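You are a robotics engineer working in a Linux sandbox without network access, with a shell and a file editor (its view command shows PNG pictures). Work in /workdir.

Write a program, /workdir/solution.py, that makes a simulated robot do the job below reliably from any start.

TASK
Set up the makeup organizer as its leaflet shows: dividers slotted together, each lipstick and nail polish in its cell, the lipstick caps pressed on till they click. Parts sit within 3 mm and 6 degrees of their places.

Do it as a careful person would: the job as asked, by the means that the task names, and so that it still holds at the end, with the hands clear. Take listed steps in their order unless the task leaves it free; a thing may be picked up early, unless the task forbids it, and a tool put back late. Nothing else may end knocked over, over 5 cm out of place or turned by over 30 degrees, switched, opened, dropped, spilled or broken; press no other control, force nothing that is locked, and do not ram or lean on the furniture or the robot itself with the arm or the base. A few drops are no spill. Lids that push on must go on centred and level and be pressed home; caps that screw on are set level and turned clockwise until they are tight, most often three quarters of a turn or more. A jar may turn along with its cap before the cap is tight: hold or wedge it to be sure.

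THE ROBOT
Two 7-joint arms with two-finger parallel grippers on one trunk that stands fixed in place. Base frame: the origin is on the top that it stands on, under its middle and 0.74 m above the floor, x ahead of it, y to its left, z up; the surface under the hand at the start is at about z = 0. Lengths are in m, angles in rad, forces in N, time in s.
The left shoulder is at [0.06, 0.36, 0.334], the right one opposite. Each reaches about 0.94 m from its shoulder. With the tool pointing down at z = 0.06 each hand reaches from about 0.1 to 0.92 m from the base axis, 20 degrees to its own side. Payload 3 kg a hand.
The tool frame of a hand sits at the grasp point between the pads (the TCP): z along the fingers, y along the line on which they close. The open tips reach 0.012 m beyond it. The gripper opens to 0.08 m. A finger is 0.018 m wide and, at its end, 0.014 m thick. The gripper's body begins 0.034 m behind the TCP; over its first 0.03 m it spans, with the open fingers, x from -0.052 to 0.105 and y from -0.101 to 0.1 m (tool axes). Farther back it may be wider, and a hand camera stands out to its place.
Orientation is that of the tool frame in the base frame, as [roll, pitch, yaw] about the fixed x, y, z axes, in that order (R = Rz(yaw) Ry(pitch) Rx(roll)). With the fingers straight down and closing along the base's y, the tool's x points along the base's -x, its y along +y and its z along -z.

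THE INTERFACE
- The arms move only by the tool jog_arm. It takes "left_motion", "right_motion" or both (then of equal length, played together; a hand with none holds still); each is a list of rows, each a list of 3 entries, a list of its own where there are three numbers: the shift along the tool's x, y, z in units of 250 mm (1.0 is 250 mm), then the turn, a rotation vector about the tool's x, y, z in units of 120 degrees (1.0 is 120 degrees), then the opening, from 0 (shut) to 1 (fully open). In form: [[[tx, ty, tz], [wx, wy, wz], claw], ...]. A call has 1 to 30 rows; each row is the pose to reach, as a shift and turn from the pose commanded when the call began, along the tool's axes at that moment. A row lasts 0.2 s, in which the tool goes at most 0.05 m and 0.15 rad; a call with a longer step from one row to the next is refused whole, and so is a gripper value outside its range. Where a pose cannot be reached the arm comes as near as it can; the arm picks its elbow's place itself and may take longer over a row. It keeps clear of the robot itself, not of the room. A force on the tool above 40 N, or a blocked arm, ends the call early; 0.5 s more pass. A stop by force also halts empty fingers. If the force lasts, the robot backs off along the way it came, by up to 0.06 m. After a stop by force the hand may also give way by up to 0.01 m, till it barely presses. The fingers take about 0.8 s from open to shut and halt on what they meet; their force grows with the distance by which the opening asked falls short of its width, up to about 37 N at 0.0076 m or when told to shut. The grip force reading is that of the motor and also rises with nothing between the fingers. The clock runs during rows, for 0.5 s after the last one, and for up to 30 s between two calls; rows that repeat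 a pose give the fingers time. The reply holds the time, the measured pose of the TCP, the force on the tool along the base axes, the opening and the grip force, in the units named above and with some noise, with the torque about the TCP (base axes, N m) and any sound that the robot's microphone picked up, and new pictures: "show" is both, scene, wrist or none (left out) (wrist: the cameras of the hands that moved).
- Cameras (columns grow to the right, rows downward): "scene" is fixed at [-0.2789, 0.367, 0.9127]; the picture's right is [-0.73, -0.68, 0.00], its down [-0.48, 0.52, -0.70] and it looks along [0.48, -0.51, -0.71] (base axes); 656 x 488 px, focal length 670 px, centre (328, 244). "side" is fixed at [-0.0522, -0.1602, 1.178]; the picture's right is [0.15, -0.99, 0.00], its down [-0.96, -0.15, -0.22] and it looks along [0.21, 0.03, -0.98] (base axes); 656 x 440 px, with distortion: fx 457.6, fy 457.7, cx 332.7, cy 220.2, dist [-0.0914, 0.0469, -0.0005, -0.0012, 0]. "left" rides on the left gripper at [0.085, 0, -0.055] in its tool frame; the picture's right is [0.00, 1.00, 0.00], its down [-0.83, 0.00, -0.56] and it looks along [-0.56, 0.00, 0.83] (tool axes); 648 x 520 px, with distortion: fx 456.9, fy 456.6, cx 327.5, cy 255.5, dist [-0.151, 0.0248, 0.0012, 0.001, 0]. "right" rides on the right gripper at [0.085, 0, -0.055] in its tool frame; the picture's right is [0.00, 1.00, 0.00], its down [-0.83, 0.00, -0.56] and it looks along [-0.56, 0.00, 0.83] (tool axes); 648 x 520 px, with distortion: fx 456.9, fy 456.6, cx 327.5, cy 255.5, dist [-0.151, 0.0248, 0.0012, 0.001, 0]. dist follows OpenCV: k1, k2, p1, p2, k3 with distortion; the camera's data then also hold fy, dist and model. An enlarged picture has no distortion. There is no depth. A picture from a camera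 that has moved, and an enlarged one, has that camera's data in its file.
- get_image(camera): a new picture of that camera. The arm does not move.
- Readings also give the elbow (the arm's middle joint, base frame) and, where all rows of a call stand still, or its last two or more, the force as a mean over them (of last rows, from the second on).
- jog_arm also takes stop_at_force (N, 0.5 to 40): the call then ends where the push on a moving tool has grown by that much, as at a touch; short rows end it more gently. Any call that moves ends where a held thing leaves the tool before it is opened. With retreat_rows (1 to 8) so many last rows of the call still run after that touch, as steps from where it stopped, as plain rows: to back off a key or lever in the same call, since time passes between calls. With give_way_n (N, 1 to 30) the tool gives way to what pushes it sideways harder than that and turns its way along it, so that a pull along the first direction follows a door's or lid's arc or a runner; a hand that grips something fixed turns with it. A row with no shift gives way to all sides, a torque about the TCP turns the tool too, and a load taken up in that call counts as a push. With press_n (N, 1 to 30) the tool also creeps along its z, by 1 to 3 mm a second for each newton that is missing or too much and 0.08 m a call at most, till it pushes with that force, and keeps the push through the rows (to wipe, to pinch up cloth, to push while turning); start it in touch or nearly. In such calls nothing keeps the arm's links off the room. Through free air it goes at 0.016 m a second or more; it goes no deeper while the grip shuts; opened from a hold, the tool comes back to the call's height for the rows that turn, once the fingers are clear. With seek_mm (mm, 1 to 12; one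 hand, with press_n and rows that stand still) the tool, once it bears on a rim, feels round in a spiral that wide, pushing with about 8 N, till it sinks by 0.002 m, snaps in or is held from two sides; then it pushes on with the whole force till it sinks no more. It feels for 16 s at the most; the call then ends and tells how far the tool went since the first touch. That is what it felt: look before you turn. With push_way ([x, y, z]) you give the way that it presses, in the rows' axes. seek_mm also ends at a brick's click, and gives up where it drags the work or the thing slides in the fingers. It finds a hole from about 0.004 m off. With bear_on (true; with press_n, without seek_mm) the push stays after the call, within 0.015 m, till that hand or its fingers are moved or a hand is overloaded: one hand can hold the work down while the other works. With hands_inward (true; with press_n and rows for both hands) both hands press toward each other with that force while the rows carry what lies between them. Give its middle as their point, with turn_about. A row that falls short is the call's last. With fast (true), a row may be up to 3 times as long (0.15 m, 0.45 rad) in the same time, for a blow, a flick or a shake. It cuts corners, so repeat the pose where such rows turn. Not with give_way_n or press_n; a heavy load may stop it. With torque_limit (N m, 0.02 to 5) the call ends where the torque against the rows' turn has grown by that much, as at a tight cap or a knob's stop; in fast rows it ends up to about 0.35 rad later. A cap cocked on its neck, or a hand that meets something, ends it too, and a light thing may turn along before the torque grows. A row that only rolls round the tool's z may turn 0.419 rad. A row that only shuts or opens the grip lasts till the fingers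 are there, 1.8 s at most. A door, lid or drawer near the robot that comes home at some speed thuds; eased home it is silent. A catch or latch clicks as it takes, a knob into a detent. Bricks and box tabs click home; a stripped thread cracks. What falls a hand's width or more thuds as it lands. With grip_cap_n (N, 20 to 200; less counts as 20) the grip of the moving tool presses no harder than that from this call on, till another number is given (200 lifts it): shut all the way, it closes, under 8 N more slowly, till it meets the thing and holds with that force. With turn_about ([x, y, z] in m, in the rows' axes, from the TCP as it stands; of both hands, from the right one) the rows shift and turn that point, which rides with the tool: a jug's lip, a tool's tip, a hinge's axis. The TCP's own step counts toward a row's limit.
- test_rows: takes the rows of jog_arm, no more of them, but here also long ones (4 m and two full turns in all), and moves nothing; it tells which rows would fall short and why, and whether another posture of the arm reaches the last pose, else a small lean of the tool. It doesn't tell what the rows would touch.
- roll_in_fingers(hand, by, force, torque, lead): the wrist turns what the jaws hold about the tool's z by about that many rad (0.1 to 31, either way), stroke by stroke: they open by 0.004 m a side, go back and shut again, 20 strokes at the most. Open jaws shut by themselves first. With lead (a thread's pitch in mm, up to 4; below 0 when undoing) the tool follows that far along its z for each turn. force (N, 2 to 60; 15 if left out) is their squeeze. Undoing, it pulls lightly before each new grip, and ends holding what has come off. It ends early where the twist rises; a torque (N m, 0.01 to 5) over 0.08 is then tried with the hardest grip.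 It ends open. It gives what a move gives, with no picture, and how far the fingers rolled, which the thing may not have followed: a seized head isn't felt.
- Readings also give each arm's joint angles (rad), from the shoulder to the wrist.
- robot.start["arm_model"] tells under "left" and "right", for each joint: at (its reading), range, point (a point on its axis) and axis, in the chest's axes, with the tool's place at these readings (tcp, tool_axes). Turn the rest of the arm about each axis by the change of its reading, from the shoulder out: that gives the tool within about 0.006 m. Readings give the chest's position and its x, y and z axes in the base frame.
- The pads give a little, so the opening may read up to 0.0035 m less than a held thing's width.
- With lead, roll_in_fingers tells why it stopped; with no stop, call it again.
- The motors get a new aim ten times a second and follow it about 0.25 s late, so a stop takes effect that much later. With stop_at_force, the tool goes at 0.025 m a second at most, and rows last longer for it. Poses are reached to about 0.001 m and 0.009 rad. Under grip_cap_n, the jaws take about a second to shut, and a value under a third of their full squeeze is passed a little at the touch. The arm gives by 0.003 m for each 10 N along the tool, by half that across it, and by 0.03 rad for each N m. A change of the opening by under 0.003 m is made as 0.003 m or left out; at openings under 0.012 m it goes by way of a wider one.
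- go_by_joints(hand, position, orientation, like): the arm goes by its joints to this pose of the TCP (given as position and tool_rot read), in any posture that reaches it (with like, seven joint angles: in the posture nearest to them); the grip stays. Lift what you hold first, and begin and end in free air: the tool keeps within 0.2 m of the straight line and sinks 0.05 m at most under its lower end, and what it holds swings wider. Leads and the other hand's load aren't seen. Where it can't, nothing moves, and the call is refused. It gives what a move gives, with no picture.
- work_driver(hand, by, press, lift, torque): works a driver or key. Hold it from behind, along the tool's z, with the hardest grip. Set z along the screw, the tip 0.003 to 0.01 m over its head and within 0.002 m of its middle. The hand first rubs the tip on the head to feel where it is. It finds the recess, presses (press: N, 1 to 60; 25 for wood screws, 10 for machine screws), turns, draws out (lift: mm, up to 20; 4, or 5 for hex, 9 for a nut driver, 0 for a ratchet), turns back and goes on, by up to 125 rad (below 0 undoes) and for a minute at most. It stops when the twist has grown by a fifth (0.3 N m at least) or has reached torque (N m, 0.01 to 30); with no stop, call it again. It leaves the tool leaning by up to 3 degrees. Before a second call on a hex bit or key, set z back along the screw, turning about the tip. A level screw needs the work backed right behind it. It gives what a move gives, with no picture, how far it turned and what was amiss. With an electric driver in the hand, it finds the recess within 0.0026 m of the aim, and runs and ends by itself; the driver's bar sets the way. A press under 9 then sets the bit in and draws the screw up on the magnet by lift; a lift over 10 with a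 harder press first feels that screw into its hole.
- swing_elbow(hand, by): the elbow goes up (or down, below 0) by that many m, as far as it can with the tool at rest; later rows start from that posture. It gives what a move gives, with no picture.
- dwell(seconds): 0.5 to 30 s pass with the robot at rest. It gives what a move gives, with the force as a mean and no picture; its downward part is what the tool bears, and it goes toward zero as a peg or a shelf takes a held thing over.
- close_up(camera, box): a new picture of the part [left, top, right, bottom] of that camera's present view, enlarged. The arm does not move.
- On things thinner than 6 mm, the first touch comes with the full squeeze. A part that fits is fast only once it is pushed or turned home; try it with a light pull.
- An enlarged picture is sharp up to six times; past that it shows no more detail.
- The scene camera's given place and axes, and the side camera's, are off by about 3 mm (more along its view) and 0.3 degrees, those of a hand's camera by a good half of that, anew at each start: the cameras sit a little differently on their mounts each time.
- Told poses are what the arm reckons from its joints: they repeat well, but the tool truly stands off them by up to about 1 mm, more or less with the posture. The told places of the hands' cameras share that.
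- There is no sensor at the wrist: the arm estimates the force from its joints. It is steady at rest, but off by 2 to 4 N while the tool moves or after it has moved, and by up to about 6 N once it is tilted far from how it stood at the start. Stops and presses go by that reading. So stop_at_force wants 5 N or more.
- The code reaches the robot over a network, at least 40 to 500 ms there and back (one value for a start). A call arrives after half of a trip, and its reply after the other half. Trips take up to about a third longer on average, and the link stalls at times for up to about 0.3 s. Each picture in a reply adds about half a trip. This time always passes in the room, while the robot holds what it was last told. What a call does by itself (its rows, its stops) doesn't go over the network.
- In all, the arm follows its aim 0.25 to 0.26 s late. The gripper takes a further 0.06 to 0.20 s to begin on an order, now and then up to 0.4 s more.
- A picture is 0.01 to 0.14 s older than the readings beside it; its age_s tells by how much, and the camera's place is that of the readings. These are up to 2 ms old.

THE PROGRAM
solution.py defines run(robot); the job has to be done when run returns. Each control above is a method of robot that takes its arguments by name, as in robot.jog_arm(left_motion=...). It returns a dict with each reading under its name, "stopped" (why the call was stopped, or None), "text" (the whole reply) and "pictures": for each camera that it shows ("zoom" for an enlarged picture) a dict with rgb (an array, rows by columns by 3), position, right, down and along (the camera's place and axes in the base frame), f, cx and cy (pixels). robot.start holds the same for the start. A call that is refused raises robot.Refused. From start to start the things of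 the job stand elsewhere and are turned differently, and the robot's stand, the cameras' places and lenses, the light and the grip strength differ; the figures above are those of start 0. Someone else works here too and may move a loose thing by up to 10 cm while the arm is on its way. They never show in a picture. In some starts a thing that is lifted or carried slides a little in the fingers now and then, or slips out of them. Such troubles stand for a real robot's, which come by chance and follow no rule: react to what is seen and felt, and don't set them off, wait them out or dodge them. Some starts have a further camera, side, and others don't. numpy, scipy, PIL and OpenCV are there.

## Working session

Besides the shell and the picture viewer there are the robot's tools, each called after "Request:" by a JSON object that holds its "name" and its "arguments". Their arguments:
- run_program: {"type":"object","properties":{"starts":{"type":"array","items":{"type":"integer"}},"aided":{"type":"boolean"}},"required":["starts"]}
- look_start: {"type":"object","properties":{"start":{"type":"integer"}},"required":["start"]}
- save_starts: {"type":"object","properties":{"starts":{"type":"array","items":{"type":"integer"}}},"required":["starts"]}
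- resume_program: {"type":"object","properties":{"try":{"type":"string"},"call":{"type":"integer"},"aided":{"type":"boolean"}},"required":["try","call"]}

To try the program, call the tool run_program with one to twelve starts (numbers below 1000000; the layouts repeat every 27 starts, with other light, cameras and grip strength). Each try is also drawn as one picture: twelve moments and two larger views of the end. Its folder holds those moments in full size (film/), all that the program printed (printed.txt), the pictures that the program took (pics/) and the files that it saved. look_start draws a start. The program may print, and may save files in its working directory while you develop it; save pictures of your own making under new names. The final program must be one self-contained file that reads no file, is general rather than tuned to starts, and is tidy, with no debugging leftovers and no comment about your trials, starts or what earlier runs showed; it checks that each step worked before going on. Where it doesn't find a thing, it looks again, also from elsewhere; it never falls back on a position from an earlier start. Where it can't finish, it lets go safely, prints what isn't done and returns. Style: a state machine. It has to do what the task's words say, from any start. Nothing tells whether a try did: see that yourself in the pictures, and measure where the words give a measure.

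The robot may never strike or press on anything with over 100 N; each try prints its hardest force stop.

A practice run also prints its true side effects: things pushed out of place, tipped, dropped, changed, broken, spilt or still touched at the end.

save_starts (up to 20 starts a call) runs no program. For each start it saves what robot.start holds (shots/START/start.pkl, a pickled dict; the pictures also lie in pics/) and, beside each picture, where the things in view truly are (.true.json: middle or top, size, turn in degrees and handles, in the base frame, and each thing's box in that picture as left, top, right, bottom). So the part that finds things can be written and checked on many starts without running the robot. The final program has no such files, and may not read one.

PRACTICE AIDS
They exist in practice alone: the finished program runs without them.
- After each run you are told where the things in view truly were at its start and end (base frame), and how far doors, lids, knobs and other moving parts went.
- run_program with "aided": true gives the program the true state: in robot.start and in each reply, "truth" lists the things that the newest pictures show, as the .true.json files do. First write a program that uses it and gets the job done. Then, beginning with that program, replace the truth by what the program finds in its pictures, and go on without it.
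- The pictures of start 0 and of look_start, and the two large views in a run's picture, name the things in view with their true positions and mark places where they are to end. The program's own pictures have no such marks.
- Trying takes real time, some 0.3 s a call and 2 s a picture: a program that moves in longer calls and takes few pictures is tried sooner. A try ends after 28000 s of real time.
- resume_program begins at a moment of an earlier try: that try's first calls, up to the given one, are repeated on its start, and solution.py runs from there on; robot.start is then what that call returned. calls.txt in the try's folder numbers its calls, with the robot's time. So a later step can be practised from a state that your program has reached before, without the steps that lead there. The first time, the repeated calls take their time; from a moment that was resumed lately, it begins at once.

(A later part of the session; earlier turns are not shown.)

Request:
{"name": "run_program", "arguments": {"starts": [270,254,255,256,257,258,259,260,261,262,263,264]}}

```text
start 270: the program ran to its end; ended at 1616 s after 903 calls; force stops 0; side effects: none; picture: runs/047_start270/film.png
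truly, at the start (base frame, m): makeup organizer middle [0.223, -0.211, 0.017], turned 176.0 degrees; long divider middle [0.37, 0.174, 0.022], turned -90.0 degrees; short divider middle [0.33, 0.174, 0.022], turned -90.0 degrees; short divider middle [0.29, 0.174, 0.022], turned -90.0 degrees; short divider middle [0.25, 0.174, 0.022], turned -90.0 degrees; red lipstick middle [0.301, -0.115, 0.033], turned 129.0 degrees; red nail polish middle [0.393, -0.152, 0.036], turned -4.0 degrees; pink lipstick middle [0.553, -0.507, 0.033], turned 6.0 degrees; pink nail polish middle [0.22, -0.526, 0.036], turned 25.0 degrees; orange lipstick middle [0.094, -0.17, 0.033], turned -32.0 degrees; orange nail polish middle [0.332, -0.471, 0.036], turned -71.0 degrees; purple lipstick middle [0.374, -0.276, 0.033], turned -32.0 degrees; purple nail polish middle [0.284, -0.346, 0.036], turned 152.0 degrees; lipstick cap middle [0.303, 0.005, 0.012], turned -3.0 degrees; lipstick cap middle [0.357, -0.082, 0.012], turned -132.0 degrees; lipstick cap middle [0.356, -0.332, 0.012], turned -12.0 degrees
truly, at the end (base frame, m): makeup organizer middle [0.222, -0.211, 0.017], turned 176.0 degrees; long divider middle [0.222, -0.207, 0.024], turned -4.0 degrees; short divider middle [0.222, -0.211, 0.024], turned -94.0 degrees; short divider middle [0.262, -0.214, 0.024], turned -94.0 degrees; short divider middle [0.182, -0.209, 0.024], turned -94.0 degrees; red lipstick middle [0.283, -0.196, 0.043], turned -39.0 degrees; red nail polish middle [0.281, -0.231, 0.046], turned -94.0 degrees; pink lipstick middle [0.243, -0.193, 0.043], turned 47.0 degrees; pink nail polish middle [0.241, -0.228, 0.046], turned 175.0 degrees; orange lipstick middle [0.205, -0.19, 0.043], turned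 -51.0 degrees; orange nail polish middle [0.201, -0.225, 0.046], turned 176.0 degrees; purple lipstick middle [0.165, -0.187, 0.043], turned -112.0 degrees; purple nail polish middle [0.162, -0.224, 0.046], turned -94.0 degrees; lipstick cap middle [0.243, -0.193, 0.063], turned 12.0 degrees; lipstick cap middle [0.165, -0.187, 0.063], turned 38.0 degrees; lipstick cap middle [0.283, -0.196, 0.063], turned 41.0 degrees
setback: the lipstick cap is not where it was

start 254: the program ran to its end; ended at 1450 s after 861 calls; force stops 0; side effects: none; picture: runs/047_start254/film.png
truly, at the start (base frame, m): makeup organizer middle [0.254, -0.073, 0.017], turned -69.0 degrees; long divider middle [0.319, 0.138, 0.022], turned -96.0 degrees; short divider middle [0.279, 0.143, 0.022], turned -96.0 degrees; short divider middle [0.24, 0.147, 0.022], turned -96.0 degrees; short divider middle [0.2, 0.152, 0.022], turned -96.0 degrees; red lipstick middle [0.24, -0.426, 0.033], turned 122.0 degrees; red nail polish middle [0.461, -0.066, 0.036], turned -43.0 degrees; pink lipstick middle [0.39, -0.359, 0.033], turned 82.0 degrees; pink nail polish middle [0.177, -0.246, 0.036], turned -139.0 degrees; orange lipstick middle [0.296, -0.25, 0.033], turned -39.0 degrees; orange nail polish middle [0.448, -0.372, 0.036], turned 25.0 degrees; purple lipstick middle [0.328, -0.386, 0.033], turned -20.0 degrees; purple nail polish middle [0.533, -0.478, 0.036], turned 146.0 degrees; lipstick cap middle [0.35, -0.508, 0.012], turned 158.0 degrees; lipstick cap middle [0.379, -0.249, 0.012], turned 4.0 degrees; lipstick cap middle [0.385, -0.035, 0.012], turned 98.0 degrees
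truly, at the end (base frame, m): makeup organizer middle [0.255, -0.074, 0.017], turned -69.0 degrees; long divider middle [0.251, -0.075, 0.024], turned -69.0 degrees; short divider middle [0.269, -0.112, 0.024], turned 21.0 degrees; short divider middle [0.255, -0.074, 0.024], turned 21.0 degrees; short divider middle [0.241, -0.036, 0.024], turned 21.0 degrees; red lipstick middle [0.215, -0.025, 0.043], turned -85.0 degrees; red nail polish middle [0.249, -0.013, 0.046], turned -158.0 degrees; pink lipstick middle [0.229, -0.063, 0.043], turned 177.0 degrees; pink nail polish middle [0.263, -0.05, 0.046], turned 111.0 degrees; orange lipstick middle [0.244, -0.101, 0.043], turned 24.0 degrees; orange nail polish middle [0.277, -0.087, 0.046], turned 110.0 degrees; purple lipstick middle [0.257, -0.137, 0.043], turned -104.0 degrees; purple nail polish middle [0.291, -0.124, 0.046], turned -160.0 degrees; lipstick cap middle [0.244, -0.101, 0.063], turned -42.0 degrees; lipstick cap middle [0.215, -0.025, 0.063], turned 53.0 degrees; lipstick cap middle [0.229, -0.063, 0.063], turned -32.0 degrees
setback: the lipstick cap did not go in

start 255: the program ran to its end; ended at 1326 s after 794 calls; force stops 0; side effects: none; picture: runs/047_start255/film.png
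truly, at the start (base frame, m): makeup organizer middle [0.232, 0.086, 0.017], turned 24.0 degrees; long divider middle [0.462, 0.259, 0.022], turned -94.0 degrees; short divider middle [0.422, 0.261, 0.022], turned -94.0 degrees; short divider middle [0.382, 0.264, 0.022], turned -94.0 degrees; short divider middle [0.343, 0.267, 0.022], turned -94.0 degrees; red lipstick middle [0.307, -0.069, 0.033], turned 93.0 degrees; red nail polish middle [0.226, -0.328, 0.036], turned 14.0 degrees; pink lipstick middle [0.068, -0.083, 0.033], turned -134.0 degrees; pink nail polish middle [0.213, -0.468, 0.036], turned -86.0 degrees; orange lipstick middle [0.428, -0.474, 0.033], turned -13.0 degrees; orange nail polish middle [0.416, -0.255, 0.036], turned 143.0 degrees; purple lipstick middle [0.364, -0.326, 0.033], turned -144.0 degrees; purple nail polish middle [0.373, -0.401, 0.036], turned 48.0 degrees; lipstick cap middle [0.398, 0.005, 0.012], turned -101.0 degrees; lipstick cap middle [0.342, -0.132, 0.012], turned -166.0 degrees; lipstick cap middle [0.22, -0.042, 0.012], turned 54.0 degrees
truly, at the end (base frame, m): makeup organizer middle [0.233, 0.086, 0.017], turned 24.0 degrees; long divider middle [0.234, 0.083, 0.024], turned 24.0 degrees; short divider middle [0.27, 0.102, 0.024], turned 114.0 degrees; short divider middle [0.196, 0.07, 0.024], turned 114.0 degrees; short divider middle [0.233, 0.086, 0.024], turned 114.0 degrees; red lipstick middle [0.186, 0.043, 0.043], turned 57.0 degrees; red nail polish middle [0.17, 0.077, 0.046], turned -67.0 degrees; pink lipstick middle [0.224, 0.059, 0.043], turned -111.0 degrees; pink nail polish middle [0.207, 0.092, 0.046], turned -67.0 degrees; orange lipstick middle [0.259, 0.076, 0.043], turned 10.0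 degrees; orange nail polish middle [0.245, 0.11, 0.046], turned 24.0 degrees; purple lipstick middle [0.297, 0.092, 0.043], turned 135.0 degrees; purple nail polish middle [0.281, 0.124, 0.046], turned 114.0 degrees; lipstick cap middle [0.186, 0.043, 0.063], turned -21.0 degrees; lipstick cap middle [0.224, 0.059, 0.063], turned -9.0 degrees; lipstick cap middle [0.297, 0.092, 0.063], turned -35.0 degrees
setback: the lipstick cap did not go in

start 256: the program ran to its end; ended at 1393 s after 847 calls; force stops 0; side effects: none; picture: runs/047_start256/film.png
truly, at the start (base frame, m): makeup organizer middle [0.195, -0.051, 0.017], turned -173.0 degrees; long divider middle [0.315, 0.135, 0.022], turned -68.0 degrees; short divider middle [0.278, 0.12, 0.022], turned -68.0 degrees; short divider middle [0.241, 0.105, 0.022], turned -68.0 degrees; short divider middle [0.204, 0.09, 0.022], turned -68.0 degrees; red lipstick middle [0.354, -0.189, 0.033], turned -75.0 degrees; red nail polish middle [0.359, -0.022, 0.036], turned -3.0 degrees; pink lipstick middle [0.578, -0.461, 0.033], turned -104.0 degrees; pink nail polish middle [0.316, -0.301, 0.036], turned 108.0 degrees; orange lipstick middle [0.385, -0.095, 0.033], turned 17.0 degrees; orange nail polish middle [0.478, -0.378, 0.036], turned -141.0 degrees; purple lipstick middle [0.422, -0.232, 0.033], turned 154.0 degrees; purple nail polish middle [0.276, -0.229, 0.036], turned -104.0 degrees; lipstick cap middle [0.443, -0.545, 0.012], turned 115.0 degrees; lipstick cap middle [0.328, -0.456, 0.012], turned 14.0 degrees; lipstick cap middle [0.457, -0.012, 0.012], turned -161.0 degrees
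truly, at the end (base frame, m): makeup organizer middle [0.196, -0.051, 0.017], turned -173.0 degrees; long divider middle [0.196, -0.047, 0.024], turned 7.0 degrees; short divider middle [0.196, -0.051, 0.024], turned -83.0 degrees; short divider middle [0.236, -0.047, 0.024], turned -83.0 degrees; short divider middle [0.157, -0.056, 0.024], turned -83.0 degrees; red lipstick middle [0.253, -0.024, 0.043], turned -23.0 degrees; red nail polish middle [0.257, -0.059, 0.046], turned 7.0 degrees; pink lipstick middle [0.214, -0.029, 0.043], turned 41.0 degrees; pink nail polish middle [0.219, -0.064, 0.046], turned 97.0 degrees; orange lipstick middle [0.174, -0.033, 0.043], turned -144.0 degrees; orange nail polish middle [0.178, -0.07, 0.046], turned -83.0 degrees; purple lipstick middle [0.134, -0.038, 0.043], turned 10.0 degrees; purple nail polish middle [0.139, -0.074, 0.046], turned 98.0 degrees; lipstick cap middle [0.214, -0.029, 0.063], turned 22.0 degrees; lipstick cap middle [0.253, -0.024, 0.063], turned 59.0 degrees; lipstick cap middle [0.174, -0.033, 0.063], turned -5.0 degrees

start 257: the program ran to its end; ended at 1750 s after 1043 calls; force stops 0; side effects: none; picture: runs/047_start257/film.png
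truly, at the start (base frame, m): makeup organizer middle [0.255, 0.048, 0.017], turned 89.0 degrees; long divider middle [0.447, 0.204, 0.022], turned -116.0 degrees; short divider middle [0.411, 0.221, 0.022], turned -116.0 degrees; short divider middle [0.375, 0.239, 0.022], turned -116.0 degrees; short divider middle [0.339, 0.257, 0.022], turned -116.0 degrees; red lipstick middle [0.157, -0.165, 0.033], turned -5.0 degrees; red nail polish middle [0.429, -0.014, 0.036], turned 156.0 degrees; pink lipstick middle [0.449, -0.382, 0.033], turned 113.0 degrees; pink nail polish middle [0.294, -0.156, 0.036], turned -55.0 degrees; orange lipstick middle [0.232, -0.317, 0.033], turned -96.0 degrees; orange nail polish middle [0.286, -0.392, 0.036], turned 178.0 degrees; purple lipstick middle [0.292, -0.214, 0.033], turned 49.0 degrees; purple nail polish middle [0.612, -0.304, 0.036], turned 31.0 degrees; lipstick cap middle [0.302, -0.265, 0.012], turned -79.0 degrees; lipstick cap middle [0.371, 0.011, 0.012], turned -150.0 degrees; lipstick cap middle [0.095, -0.117, 0.012], turned 25.0 degrees
truly, at the end (base frame, m): makeup organizer middle [0.255, 0.047, 0.017], turned 89.0 degrees; long divider middle [0.259, 0.047, 0.024], turned -91.0 degrees; short divider middle [0.254, 0.008, 0.024], turned 179.0 degrees; short divider middle [0.255, 0.048, 0.024], turned 179.0 degrees; short divider middle [0.256, 0.088, 0.024], turned 179.0 degrees; red lipstick middle [0.274, -0.013, 0.043], turned -22.0 degrees; red nail polish middle [0.237, -0.012, 0.046], turned -90.0 degrees; pink lipstick middle [0.275, 0.026, 0.043], turned -113.0 degrees; pink nail polish middle [0.238, 0.028, 0.046], turned -1.0 degrees; orange lipstick middle [0.277, 0.067, 0.043],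 turned -46.0 degrees; orange nail polish middle [0.241, 0.067, 0.046], turned -3.0 degrees; purple lipstick middle [0.275, 0.107, 0.043], turned 19.0 degrees; purple nail polish middle [0.241, 0.108, 0.046], turned 177.0 degrees; lipstick cap middle [0.275, 0.026, 0.063], turned 53.0 degrees; lipstick cap middle [0.277, 0.067, 0.063], turned 72.0 degrees; lipstick cap middle [0.274, -0.013, 0.063], turned 59.0 degrees
setback: the long divider slipped out of the fingers
setback: the long divider slipped out of the fingers
setback: the lipstick cap slipped out of the fingers
setback: the orange nail polish did not go in
setback: the orange nail polish did not go in
setback: the orange nail polish did not go in
setback: the orange nail polish did not go in
setback: the orange nail polish did not go in
setback: the orange nail polish did not go in

start 258: the program ran to its end; ended at 1361 s after 809 calls; force stops 0; side effects: none; picture: runs/047_start258/film.png
truly, at the start (base frame, m): makeup organizer middle [0.369, -0.114, 0.017], turned -92.0 degrees; long divider middle [0.353, 0.094, 0.022], turned -73.0 degrees; short divider middle [0.315, 0.082, 0.022], turned -73.0 degrees; short divider middle [0.277, 0.071, 0.022], turned -73.0 degrees; short divider middle [0.238, 0.059, 0.022], turned -73.0 degrees; red lipstick middle [0.249, -0.055, 0.033], turned -15.0 degrees; red nail polish middle [0.351, -0.339, 0.036], turned -85.0 degrees; pink lipstick middle [0.256, -0.103, 0.033], turned -43.0 degrees; pink nail polish middle [0.192, -0.35, 0.036], turned 11.0 degrees; orange lipstick middle [0.285, -0.479, 0.033], turned -125.0 degrees; orange nail polish middle [0.614, -0.295, 0.036], turned 112.0 degrees; purple lipstick middle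 [0.191, -0.141, 0.033], turned -55.0 degrees; purple nail polish middle [0.288, -0.334, 0.036], turned -37.0 degrees; lipstick cap middle [0.263, -0.228, 0.012], turned 24.0 degrees; lipstick cap middle [0.467, -0.113, 0.012], turned -141.0 degrees; lipstick cap middle [0.115, -0.237, 0.012], turned -140.0 degrees
truly, at the end (base frame, m): makeup organizer middle [0.369, -0.113, 0.017], turned -92.0 degrees; long divider middle [0.365, -0.113, 0.024], turned -92.0 degrees; short divider middle [0.369, -0.113, 0.024], turned -2.0 degrees; short divider middle [0.37, -0.073, 0.024], turned -2.0 degrees; short divider middle [0.368, -0.153, 0.024], turned -2.0 degrees; red lipstick middle [0.352, -0.053, 0.043], turned -151.0 degrees; red nail polish middle [0.386, -0.054, 0.046], turned -94.0 degrees; pink lipstick middle [0.35, -0.094, 0.043], turned 166.0 degrees; pink nail polish middle [0.386, -0.094, 0.046], turned -2.0 degrees; orange lipstick middle [0.348, -0.133, 0.043], turned -157.0 degrees; orange nail polish middle [0.384, -0.134, 0.046], turned 178.0 degrees; purple lipstick middle [0.347, -0.173, 0.043], turned 167.0 degrees; purple nail polish middle [0.383, -0.174, 0.046], turned -92.0 degrees; lipstick cap middle [0.348, -0.133, 0.063], turned -62.0 degrees; lipstick cap middle [0.352, -0.053, 0.063], turned -22.0 degrees; lipstick cap middle [0.347, -0.173, 0.063], turned -35.0 degrees

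start 259: the program ran to its end; ended at 1700 s after 982 calls; force stops 0; side effects: none; picture: runs/047_start259/film.png
truly, at the start (base frame, m): makeup organizer middle [0.207, -0.063, 0.017], turned 16.0 degrees; long divider middle [0.388, 0.183, 0.022], turned -87.0 degrees; short divider middle [0.348, 0.181, 0.022], turned -87.0 degrees; short divider middle [0.308, 0.179, 0.022], turned -87.0 degrees; short divider middle [0.268, 0.177, 0.022], turned -87.0 degrees; red lipstick middle [0.211, -0.163, 0.033], turned -91.0 degrees; red nail polish middle [0.354, -0.33, 0.036], turned 71.0 degrees; pink lipstick middle [0.434, -0.138, 0.033], turned 154.0 degrees; pink nail polish middle [0.29, -0.171, 0.036], turned 178.0 degrees; orange lipstick middle [0.36, -0.424, 0.033], turned -52.0 degrees; orange nail polish middle [0.356, -0.108, 0.036], turned 123.0 degrees; purple lipstick middle [0.367, -0.539, 0.033], turned 139.0 degrees; purple nail polish middle [0.277, -0.257, 0.036], turned -38.0 degrees; lipstick cap middle [0.393, -0.008, 0.012], turned 119.0 degrees; lipstick cap middle [0.428, -0.192, 0.012], turned 101.0 degrees; lipstick cap middle [0.457, -0.402, 0.012], turned -115.0 degrees
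truly, at the end (base frame, m): makeup organizer middle [0.208, -0.063, 0.017], turned 16.0 degrees; long divider middle [0.209, -0.067, 0.024], turned -164.0 degrees; short divider middle [0.208, -0.063, 0.024], turned 106.0 degrees; short divider middle [0.169, -0.074, 0.024], turned 105.0 degrees; short divider middle [0.246, -0.052, 0.024], turned 106.0 degrees; red lipstick middle [0.156, -0.099, 0.043], turned -180.0 degrees; red nail polish middle [0.145, -0.064, 0.046], turned -75.0 degrees; pink lipstick middle [0.194, -0.088, 0.043], turned 2.0 degrees; pink nail polish middle [0.184, -0.053, 0.046], turned 16.0 degrees; orange lipstick middle [0.232, -0.077, 0.043], turned 3.0 degrees; orange nail polish middle [0.223, -0.042, 0.046], turned 106.0 degrees; purple lipstick middle [0.271, -0.067, 0.043], turned -115.0 degrees; purple nail polish middle [0.261, -0.032, 0.046], turned -74.0 degrees; lipstick cap middle [0.194, -0.088, 0.063], turned 173.0 degrees; lipstick cap middle [0.232, -0.077, 0.063], turned 29.0 degrees; lipstick cap middle [0.156, -0.099, 0.063], turned 45.0 degrees
setback: the pink capped lipstick slipped out of the fingers
setback: the lipstick cap slipped out of the fingers

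start 260: the program ran to its end; ended at 1638 s after 908 calls; force stops 0; side effects: none; picture: runs/047_start260/film.png
truly, at the start (base frame, m): makeup organizer middle [0.276, -0.06, 0.017], turned -3.0 degrees; long divider middle [0.275, 0.089, 0.022], turned -114.0 degrees; short divider middle [0.238, 0.105, 0.022], turned -114.0 degrees; short divider middle [0.202, 0.121, 0.022], turned -114.0 degrees; short divider middle [0.165, 0.137, 0.022], turned -114.0 degrees; red lipstick middle [0.223, -0.178, 0.033], turned -12.0 degrees; red nail polish middle [0.521, -0.353, 0.036], turned 36.0 degrees; pink lipstick middle [0.343, -0.167, 0.033], turned 137.0 degrees; pink nail polish middle [0.342, -0.32, 0.036], turned 115.0 degrees; orange lipstick middle [0.048, -0.228, 0.033], turned -171.0 degrees; orange nail polish middle [0.337, -0.407, 0.036], turned -48.0 degrees; purple lipstick middle [0.366, 0.029, 0.033], turned -151.0 degrees; purple nail polish middle [0.348, -0.222, 0.036], turned 172.0 degrees; lipstick cap middle [0.253, -0.293, 0.012], turned -90.0 degrees; lipstick cap middle [0.376, -0.592, 0.012], turned 2.0 degrees; lipstick cap middle [0.196, -0.333, 0.012], turned -86.0 degrees
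truly, at the end (base frame, m): makeup organizer middle [0.276, -0.06, 0.017], turned -3.0 degrees; long divider middle [0.276, -0.063, 0.024], turned 177.0 degrees; short divider middle [0.236, -0.057, 0.024], turned 87.0 degrees; short divider middle [0.276, -0.059, 0.024], turned 86.0 degrees; short divider middle [0.316, -0.062, 0.024], turned 86.0 degrees; red lipstick middle [0.215, -0.076, 0.043], turned -16.0 degrees; red nail polish middle [0.217, -0.04, 0.046], turned 178.0 degrees; pink lipstick middle [0.254, -0.079, 0.043], turned -106.0 degrees; pink nail polish middle [0.258, -0.042, 0.046], turned 87.0 degrees; orange lipstick middle [0.295, -0.081, 0.043], turned 77.0 degrees; orange nail polish middle [0.297, -0.045, 0.046], turned -3.0 degrees; purple lipstick middle [0.337, -0.084, 0.043], turned -69.0 degrees; purple nail polish middle [0.337, -0.047, 0.046], turned 178.0 degrees; lipstick cap middle [0.295, -0.081, 0.063], turned -45.0 degrees; lipstick cap middle [0.254, -0.079, 0.063], turned -22.0 degrees; lipstick cap middle [0.215, -0.076, 0.063], turned 41.0 degrees
setback: the long divider did not go in

start 261: the program ran to its end; ended at 1728 s after 982 calls; force stops 0; side effects: none; picture: runs/047_start261/film.png
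truly, at the start (base frame, m): makeup organizer middle [0.257, 0.102, 0.017], turned -171.0 degrees; long divider middle [0.424, 0.265, 0.022], turned -72.0 degrees; short divider middle [0.386, 0.253, 0.022], turned -72.0 degrees; short divider middle [0.348, 0.24, 0.022], turned -72.0 degrees; short divider middle [0.31, 0.228, 0.022], turned -72.0 degrees; red lipstick middle [0.431, -0.353, 0.033], turned -14.0 degrees; red nail polish middle [0.212, -0.428, 0.036], turned -174.0 degrees; pink lipstick middle [0.298, -0.318, 0.033], turned -138.0 degrees; pink nail polish middle [0.325, -0.182, 0.036], turned -18.0 degrees; orange lipstick middle [0.327, -0.078, 0.033], turned 103.0 degrees; orange nail polish middle [0.396, 0.079, 0.036], turned -160.0 degrees; purple lipstick middle [0.421, -0.244, 0.033], turned -41.0 degrees; purple nail polish middle [0.57, -0.316, 0.036], turned -64.0 degrees; lipstick cap middle [0.304, -0.01, 0.012], turned 162.0 degrees; lipstick cap middle [0.36, -0.314, 0.012], turned 110.0 degrees; lipstick cap middle [0.449, -0.074, 0.012], turned 37.0 degrees
truly, at the end (base frame, m): makeup organizer middle [0.257, 0.102, 0.017], turned -171.0 degrees; long divider middle [0.256, 0.107, 0.024], turned 9.0 degrees; short divider middle [0.257, 0.102, 0.024], turned -80.0 degrees; short divider middle [0.297, 0.109, 0.024], turned -80.0 degrees; short divider middle [0.218, 0.096, 0.024], turned -81.0 degrees; red lipstick middle [0.314, 0.133, 0.043], turned 160.0 degrees; red nail polish middle [0.319, 0.096, 0.046], turned 99.0 degrees; pink lipstick middle [0.273, 0.125, 0.043], turned -156.0 degrees; pink nail polish middle [0.28, 0.09, 0.046], turned 9.0 degrees; orange lipstick middle [0.235, 0.119, 0.043], turned 38.0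 degrees; orange nail polish middle [0.24, 0.085, 0.046], turned 100.0 degrees; purple lipstick middle [0.195, 0.112, 0.043], turned 29.0 degrees; purple nail polish middle [0.2, 0.077, 0.046], turned -80.0 degrees; lipstick cap middle [0.235, 0.119, 0.063], turned -167.0 degrees; lipstick cap middle [0.314, 0.133, 0.063], turned 54.0 degrees; lipstick cap middle [0.195, 0.112, 0.063], turned 19.0 degrees
setback: the long divider did not go in
setback: the lipstick cap did not go in
setback: the lipstick cap slipped out of the fingers
setback: the pink nail polish slipped out of the fingers

start 262: the program ran to its end; ended at 1432 s after 870 calls; force stops 0; side effects: none; picture: runs/047_start262/film.png
truly, at the start (base frame, m): makeup organizer middle [0.276, -0.025, 0.017], turned 147.0 degrees; long divider middle [0.454, 0.131, 0.022], turned -94.0 degrees; short divider middle [0.414, 0.134, 0.022], turned -94.0 degrees; short divider middle [0.374, 0.137, 0.022], turned -94.0 degrees; short divider middle [0.334, 0.14, 0.022], turned -94.0 degrees; red lipstick middle [0.364, -0.281, 0.033], turned -5.0 degrees; red nail polish middle [0.354, -0.159, 0.036], turned -165.0 degrees; pink lipstick middle [0.195, -0.16, 0.033], turned 134.0 degrees; pink nail polish middle [0.569, -0.397, 0.036], turned -96.0 degrees; orange lipstick middle [0.324, -0.498, 0.033], turned -112.0 degrees; orange nail polish middle [0.417, -0.301, 0.036], turned 168.0 degrees; purple lipstick middle [0.193, -0.376, 0.033], turned 68.0 degrees; purple nail polish middle [0.257, -0.155, 0.036], turned -163.0 degrees; lipstick cap middle [0.188, -0.464, 0.012], turned 137.0 degrees; lipstick cap middle [0.413, -0.077, 0.012], turned -88.0 degrees; lipstick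 cap middle [0.453, -0.007, 0.012], turned 55.0 degrees
truly, at the end (base frame, m): makeup organizer middle [0.277, -0.025, 0.017], turned 147.0 degrees; long divider middle [0.279, -0.022, 0.024], turned -33.0 degrees; short divider middle [0.277, -0.025, 0.024], turned -123.0 degrees; short divider middle [0.31, -0.047, 0.024], turned -123.0 degrees; short divider middle [0.243, -0.004, 0.024], turned -123.0 degrees; red lipstick middle [0.338, -0.041, 0.043], turned -143.0 degrees; red nail polish middle [0.319, -0.07, 0.046], turned 57.0 degrees; pink lipstick middle [0.304, -0.02, 0.043], turned -139.0 degrees; pink nail polish middle [0.286, -0.05, 0.046], turned -32.0 degrees; orange lipstick middle [0.271, 0.002, 0.043], turned 35.0 degrees; orange nail polish middle [0.251, -0.028, 0.046], turned 147.0 degrees; purple lipstick middle [0.237, 0.024, 0.043], turned 138.0 degrees; purple nail polish middle [0.218, -0.007, 0.046], turned -123.0 degrees; lipstick cap middle [0.271, 0.002, 0.063], turned 81.0 degrees; lipstick cap middle [0.304, -0.02, 0.063], turned 117.0 degrees; lipstick cap middle [0.237, 0.024, 0.063], turned 102.0 degrees
setback: the short divider did not go in
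setback: the short divider did not go in

start 263: the program ran to its end; ended at 1544 s after 940 calls; force stops 0; side effects: none; picture: runs/047_start263/film.png
truly, at the start (base frame, m): makeup organizer middle [0.356, -0.2, 0.017], turned -96.0 degrees; long divider middle [0.397, 0.164, 0.022], turned -95.0 degrees; short divider middle [0.357, 0.168, 0.022], turned -95.0 degrees; short divider middle [0.317, 0.171, 0.022], turned -95.0 degrees; short divider middle [0.277, 0.174, 0.022], turned -95.0 degrees; red lipstick middle [0.618, -0.42, 0.033], turned -118.0 degrees; red nail polish middle [0.501, -0.415, 0.036], turned -21.0 degrees; pink lipstick middle [0.385, -0.075, 0.033], turned -9.0 degrees; pink nail polish middle [0.273, -0.334, 0.036], turned 18.0 degrees; orange lipstick middle [0.121, -0.146, 0.033], turned 169.0 degrees; orange nail polish middle [0.26, -0.03, 0.036], turned 150.0 degrees; purple lipstick middle [0.375, -0.376, 0.033], turned 128.0 degrees; purple nail polish middle [0.38, -0.444, 0.036], turned 74.0 degrees; lipstick cap middle [0.237, -0.193, 0.012], turned -164.0 degrees; lipstick cap middle [0.168, -0.111, 0.012], turned -109.0 degrees; lipstick cap middle [0.261, -0.416, 0.012], turned -22.0 degrees
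truly, at the end (base frame, m): makeup organizer middle [0.356, -0.2, 0.017], turned -96.0 degrees; long divider middle [0.352, -0.199, 0.024], turned -96.0 degrees; short divider middle [0.356, -0.2, 0.024], turned -6.0 degrees; short divider middle [0.352, -0.24, 0.024], turned -6.0 degrees; short divider middle [0.36, -0.16, 0.024], turned -6.0 degrees; red lipstick middle [0.341, -0.138, 0.043], turned -94.0 degrees; red nail polish middle [0.377, -0.142, 0.046], turned -6.0 degrees; pink lipstick middle [0.338, -0.177, 0.043], turned -60.0 degrees; pink nail polish middle [0.373, -0.181, 0.046], turned 85.0 degrees; orange lipstick middle [0.334, -0.218, 0.043], turned -62.0 degrees; orange nail polish middle [0.369, -0.222, 0.046], turned -96.0 degrees; purple lipstick middle [0.33, -0.258, 0.043], turned 108.0 degrees; purple nail polish middle [0.366, -0.261, 0.046], turned 84.0 degrees; lipstick cap middle [0.338, -0.177, 0.063], turned 82.0 degrees; lipstick cap middle [0.334, -0.218, 0.063], turned -55.0 degrees; lipstick cap middle [0.341, -0.138, 0.063], turned 37.0 degrees
setback: the hand met something on its way to the lipstick cap
setback: the hand met something above the lipstick cap
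setback: the hand met something on its way to the lipstick cap
setback: the hand met something on its way to the lipstick cap
setback: things near the orange nail polish have moved

start 264: the program ran to its end; ended at 1424 s after 814 calls; force stops 0; side effects: none; picture: runs/047_start264/film.png
truly, at the start (base frame, m): makeup organizer middle [0.272, 0.025, 0.017], turned 0.0 degrees; long divider middle [0.376, 0.194, 0.022], turned -75.0 degrees; short divider middle [0.337, 0.183, 0.022], turned -75.0 degrees; short divider middle [0.299, 0.173, 0.022], turned -75.0 degrees; short divider middle [0.26, 0.162, 0.022], turned -75.0 degrees; red lipstick middle [0.369, -0.066, 0.033], turned 2.0 degrees; red nail polish middle [0.335, -0.125, 0.036], turned -114.0 degrees; pink lipstick middle [0.23, -0.082, 0.033], turned 163.0 degrees; pink nail polish middle [0.423, -0.487, 0.036], turned 13.0 degrees; orange lipstick middle [0.285, -0.252, 0.033], turned -9.0 degrees; orange nail polish middle [0.162, -0.427, 0.036], turned 54.0 degrees; purple lipstick middle [0.405, -0.207, 0.033], turned 58.0 degrees; purple nail polish middle [0.372, -0.381, 0.036], turned -66.0 degrees; lipstick cap middle [0.244, -0.193, 0.012], turned -33.0 degrees; lipstick cap middle [0.259, -0.434, 0.012], turned 14.0 degrees; lipstick cap middle [0.328, -0.502, 0.012], turned 26.0 degrees
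truly, at the end (base frame, m): makeup organizer middle [0.272, 0.025, 0.017], turned 0.0 degrees; long divider middle [0.272, 0.021, 0.024], turned 0.0 degrees; short divider middle [0.232, 0.026, 0.024], turned 90.0 degrees; short divider middle [0.313, 0.025, 0.024], turned 90.0 degrees; short divider middle [0.273, 0.026, 0.024], turned 90.0 degrees; red lipstick middle [0.213, 0.005, 0.043], turned -88.0 degrees; red nail polish middle [0.212, 0.042, 0.046], turned -90.0 degrees; pink lipstick middle [0.253, 0.006, 0.043], turned 118.0 degrees; pink nail polish middle [0.253, 0.041, 0.046], turned 180.0 degrees; orange lipstick middle [0.291, 0.006, 0.043], turned 51.0 degrees; orange nail polish middle [0.292, 0.042, 0.046], turned -180.0 degrees; purple lipstick middle [0.333, 0.006, 0.043], turned -107.0 degrees; purple nail polish middle [0.333, 0.041, 0.046], turned 1.0 degrees; lipstick cap middle [0.253, 0.006, 0.063], turned -17.0 degrees; lipstick cap middle [0.291, 0.006, 0.063], turned 44.0 degrees; lipstick cap middle [0.333, 0.006, 0.063], turned 46.0 degrees
```

```bash
cd /workdir/dev; for d in ../runs/047_*; do echo "== $d"; cat $d/printed.txt; done; echo; cat meas.py; head -3 /workdir/tmp/r045.txt; cat ends.py
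```

```text
== ../runs/047_start254
setback: the lipstick cap did not go in
== ../runs/047_start255
setback: the lipstick cap did not go in
== ../runs/047_start256
== ../runs/047_start257
setback: the long divider slipped out of the fingers
setback: the long divider slipped out of the fingers
setback: the lipstick cap slipped out of the fingers
setback: the orange nail polish did not go in
setback: the orange nail polish did not go in
setback: the orange nail polish did not go in
setback: the orange nail polish did not go in
setback: the orange nail polish did not go in
setback: the orange nail polish did not go in
== ../runs/047_start258
== ../runs/047_start259
setback: the pink capped lipstick slipped out of the fingers
setback: the lipstick cap slipped out of the fingers
== ../runs/047_start260
setback: the long divider did not go in
== ../runs/047_start261
setback: the long divider did not go in
setback: the lipstick cap did not go in
setback: the lipstick cap slipped out of the fingers
setback: the pink nail polish slipped out of the fingers
== ../runs/047_start262
setback: the short divider did not go in
setback: the short divider did not go in
== ../runs/047_start263
setback: the hand met something on its way to the lipstick cap
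setback: the hand met something above the lipstick cap
setback: the hand met something on its way to the lipstick cap
setback: the hand met something on its way to the lipstick cap
setback: things near the orange nail polish have moved
== ../runs/047_start264
== ../runs/047_start270
setback: the lipstick cap is not where it was

# rows: start; tray x y yaw; long; 3 shorts (x y yaw); then per colour lipstick x y, polish x y yaw   (mm, degrees)
import sys,numpy as np
for line in open(sys.argv[1]):
    v=[float(x) for x in line.split()]; s=int(v[0]); T=np.array(v[1:3]); a=v[3]; r=np.radians(a)
    R=np.array([[np.cos(r),-np.sin(r)],[np.sin(r),np.cos(r)]]); loc=lambda p:(np.array(p)-T)@R
    w=lambda d,p:abs((d+p/2)%p-p/2); e=[];t=[]
    e.append(('long',np.linalg.norm(loc(v[4:6])-(0,-4)))); t.append(w(v[6]-a,180))
    for k in range(3):
        p=loc(v[7+3*k:9+3*k]); e.append(('short',np.linalg.norm(p-(round(p[0]/40)*40,0)))); t.append(w(v[9+3*k]-a-90,360))
    for k,x in enumerate((-60,-20,20,60)):
        u=v[16+5*k:21+5*k]; e+= [('lip%d'%k,np.linalg.norm(loc(u[:2])-(x,-20))),('pol%d'%k,np.linalg.norm(loc(u[2:4])-(x,16)))]; t.append(w(u[4]-a,90))
    n,m=max(e,key=lambda x:x[1]); print(s,'worst %.1f mm (%s), %.0f deg'%(m,n,max(t)))
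242 348 -144 -5 348 -148 175 388 -147 85 308 -141 85 348 -144 85 287 -159 289 -123 -94 327 -162 330 -127 -4 367 -166 369 -130 -94 407 -169 409 -133 177
244 231 -134 -9 230 -138 171 231 -134 81 271 -140 81 192 -128 81 169 -144 175 -108 -99 209 -150 214 -115 -8 249 -157 253 -120 -97 288 -163 293 -127 -99
245 299 -45 81 302 -45 -99 293 -84 171 305 -5 171 299 -45 172 309 -107 275 -102 -9 316 -67 280 -62 -9 322 -28 287 -22 81 327 10 292 17 -99
# ends.py PREFIX: the last inspection picture of each try, cut to the tray
import sys,glob,json,cv2,numpy as np,os
tiles=[]
for d in sorted(glob.glob('/workdir/runs/%s*'%sys.argv[1])):
    fs=sorted(glob.glob(d+'/pics/*.png'),key=lambda f:int(os.path.basename(f).split('_')[0]))
    z=[f for f in fs if 'zoom' in f][-2:]
    im=np.hstack([cv2.resize(cv2.imread(f),(320,256),interpolation=cv2.INTER_AREA) for f in z])
    cv2.putText(im,d.split('start')[-1],(4,20),0,0.7,(0,255,255),2); tiles.append(im)
while len(tiles)%2: tiles.append(0*tiles[0])
rows=[np.hstack(tiles[k:k+2]) for k in range(0,len(tiles),2)]
cv2.imwrite('/workdir/tmp/m.png',np.vstack(rows))
```

```bash
cd /workdir/dev; python3 ends.py 047; ls -la /workdir/tmp/m.png; ls ../runs/047_start257 ; ls ../runs/047_start257/pics | wc -l; df -h /workdir | tail -1
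```

```text
-rw-r--r-- 1 agent agent 2771683 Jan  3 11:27 /workdir/tmp/m.png
calls.txt
film
film.png
pics
printed.txt
solution.py
678
/dev/vda        252G   20G   62G  25% /
```

```bash
cd /workdir/dev; cat > /workdir/tmp/r047.txt <<'E'
270 222 -211 176 222 -207 -4 222 -211 -94 262 -214 -94 182 -209 -94 283 -196 281 -231 -94 243 -193 241 -228 175 205 -190 201 -225 176 165 -187 162 -224 -94
254 255 -74 -69 251 -75 -69 269 -112 21 255 -74 21 241 -36 21 215 -25 249 -13 -158 229 -63 263 -50 111 244 -101 277 -87 110 257 -137 291 -124 -160
255 233 86 24 234 83 24 270 102 114 196 70 114 233 86 114 186 43 170 77 -67 224 59 207 92 -67 259 76 245 110 24 297 92 281 124 114
256 196 -51 -173 196 -47 7 196 -51 -83 236 -47 -83 157 -56 -83 253 -24 257 -59 7 214 -29 219 -64 97 174 -33 178 -70 -83 134 -38 139 -74 98
257 255 47 89 259 47 -91 254 8 179 255 48 179 256 88 179 274 -13 237 -12 -90 275 26 238 28 -1 277 67 241 67 -3 275 107 241 108 177
258 369 -113 -92 365 -113 -92 369 -113 -2 370 -73 -2 368 -153 -2 352 -53 386 -54 -94 350 -94 386 -94 -2 348 -133 384 -134 178 347 -173 383 -174 -92
259 208 -63 16 209 -67 -164 208 -63 106 169 -74 105 246 -52 106 156 -99 145 -64 -75 194 -88 184 -53 16 232 -77 223 -42 106 271 -67 261 -32 -74
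260 276 -60 -3 276 -63 177 236 -57 87 276 -59 86 316 -62 86 215 -76 217 -40 178 254 -79 258 -42 87 295 -81 297 -45 -3 337 -84 337 -47 178
261 257 102 -171 256 107 9 257 102 -80 297 109 -80 218 96 -81 314 133 319 96 99 273 125 280 90 9 235 119 240 85 100 195 112 200 77 -80
262 277 -25 147 279 -22 -33 277 -25 -123 310 -47 -123 243 -4 -123 338 -41 319 -70 57 304 -20 286 -50 -32 271 2 251 -28 147 237 24 218 -7 -123
263 356 -200 -96 352 -199 -96 356 -200 -6 352 -240 -6 360 -160 -6 341 -138 377 -142 -6 338 -177 373 -181 85 334 -218 369 -222 -96 330 -258 366 -261 84
264 272 25 0 272 21 0 232 26 90 313 25 90 273 26 90 213 5 212 42 -90 253 6 253 41 180 291 6 292 42 -180 333 6 333 41 1
E
python3 meas.py /workdir/tmp/r047.txt
```

```text
270 worst 1.6 mm (lip2), 1 deg
254 worst 1.3 mm (lip2), 1 deg
255 worst 1.9 mm (pol0), 1 deg
256 worst 1.3 mm (pol1), 1 deg
257 worst 1.7 mm (lip2), 2 deg
258 worst 1.7 mm (lip1), 2 deg
259 worst 1.3 mm (lip3), 1 deg
260 worst 2.3 mm (lip3), 1 deg
261 worst 2.1 mm (lip0), 1 deg
262 worst 1.3 mm (pol3), 1 deg
263 worst 1.4 mm (lip0), 1 deg
264 worst 1.4 mm (short), 1 deg
```

View /workdir/tmp/m.png

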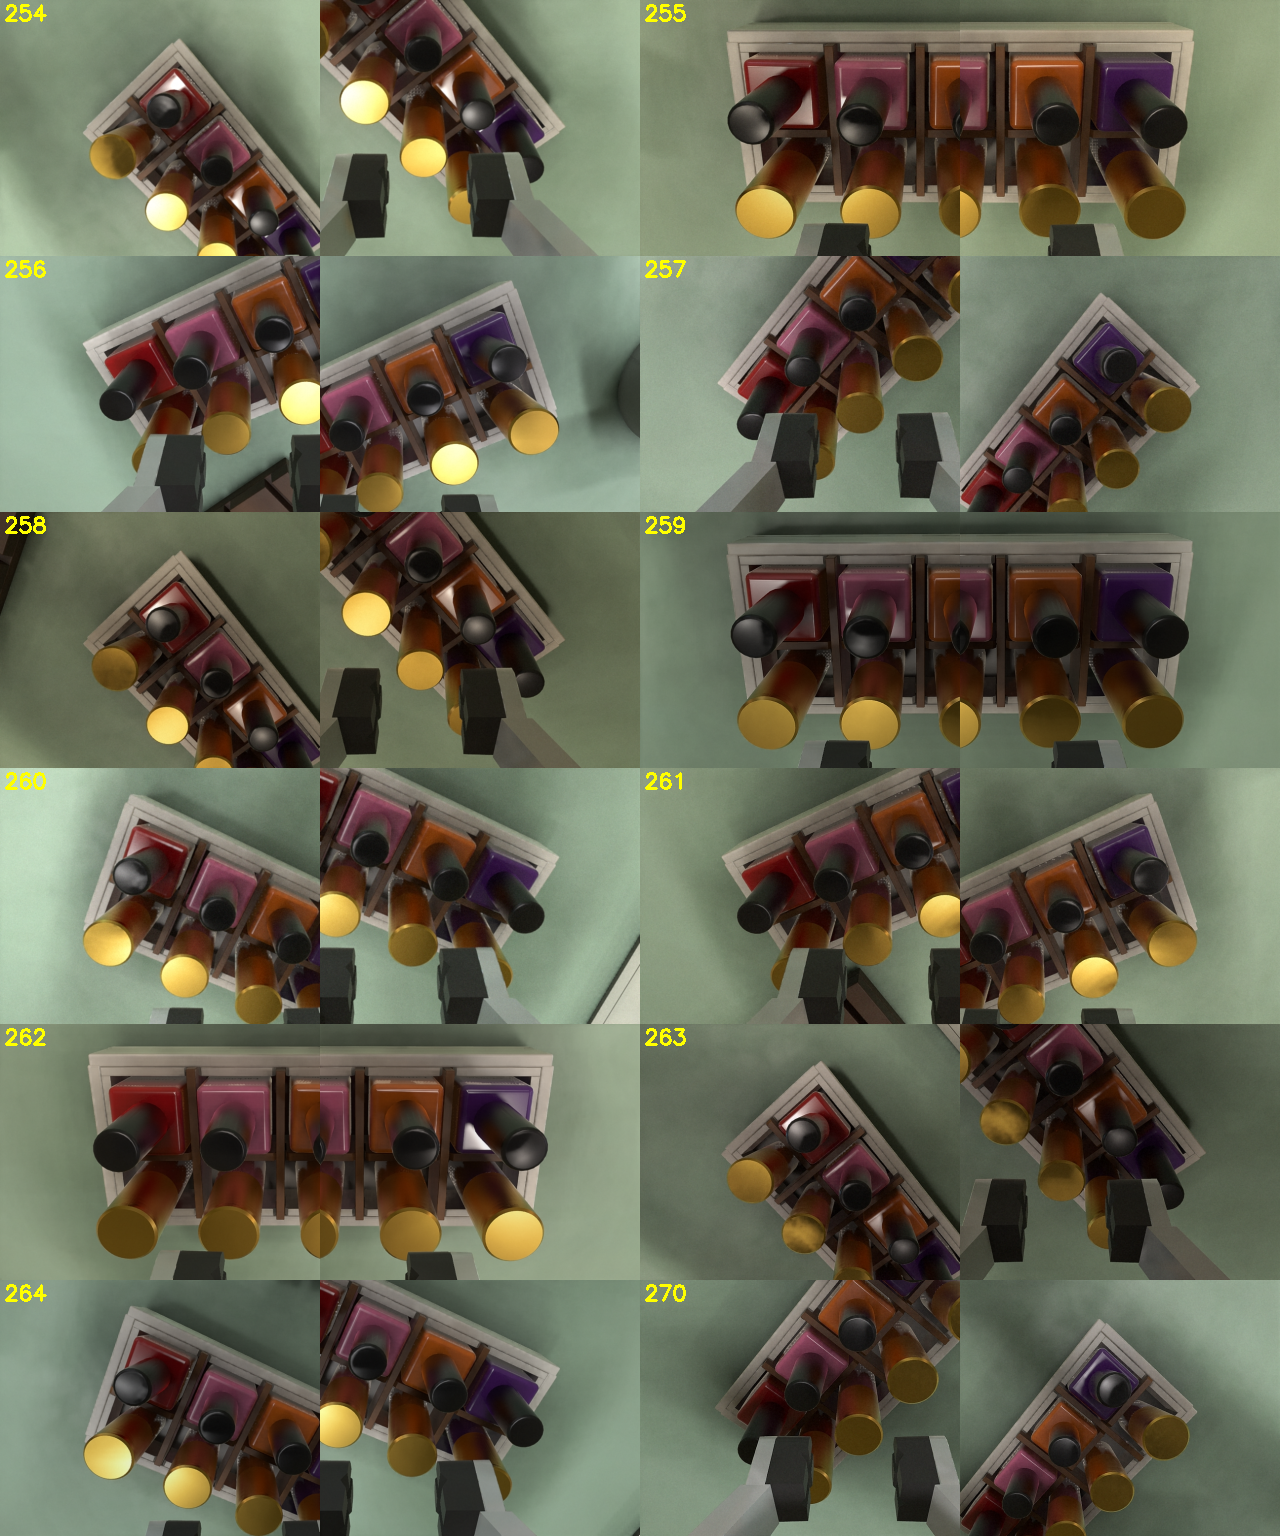

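```bash
cd /workdir; head -5 runs/047_start263/calls.txt | cut -c1-250; grep -ci click runs/047_*/calls.txt; grep -n -i "click" solution.py; grep -n "met something" solution.py
```

```text
1 0.8 s jog_arm
2 1.8 s jog_arm
3 3.2 s go_by_joints
4 5.1 s go_by_joints
5 5.2 s get_image
runs/047_start254/calls.txt:0
runs/047_start255/calls.txt:0
runs/047_start256/calls.txt:0
runs/047_start257/calls.txt:0
runs/047_start258/calls.txt:0
runs/047_start259/calls.txt:0
runs/047_start260/calls.txt:0
runs/047_start261/calls.txt:0
runs/047_start262/calls.txt:0
runs/047_start263/calls.txt:0
runs/047_start264/calls.txt:0
runs/047_start270/calls.txt:0
508:        self.reply, self.clicked = None, False
515:        self.clicked |= "snap" in reply.get("text", "")
2501:        driver.clicked = False
2589:        clicked = driver.feel(arm, above(pose, 14 * MM), SLOW, 12) and self.push_home(pose)
2591:        if not clicked:
2592:            raise Setback("the %s did not click" % place.name)
2593:        driver.clicked = False
2600:        """Push down harder step by step, and keep the fingers from drifting sideways. Tells whether it clicked."""
2604:        while arm.aim[Z, 3] > pose[Z, 3] - 14 * MM and arm.force[Z] - idle < (10 if driver.clicked else 31):
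2608:        return driver.clicked
2398:                raise Setback("the hand met something above the " + thing.name)
2406:            raise Setback("the hand met something on its way to the " + thing.name)
2496:            raise Setback("the %s met something above the tray" % thing.name)
```

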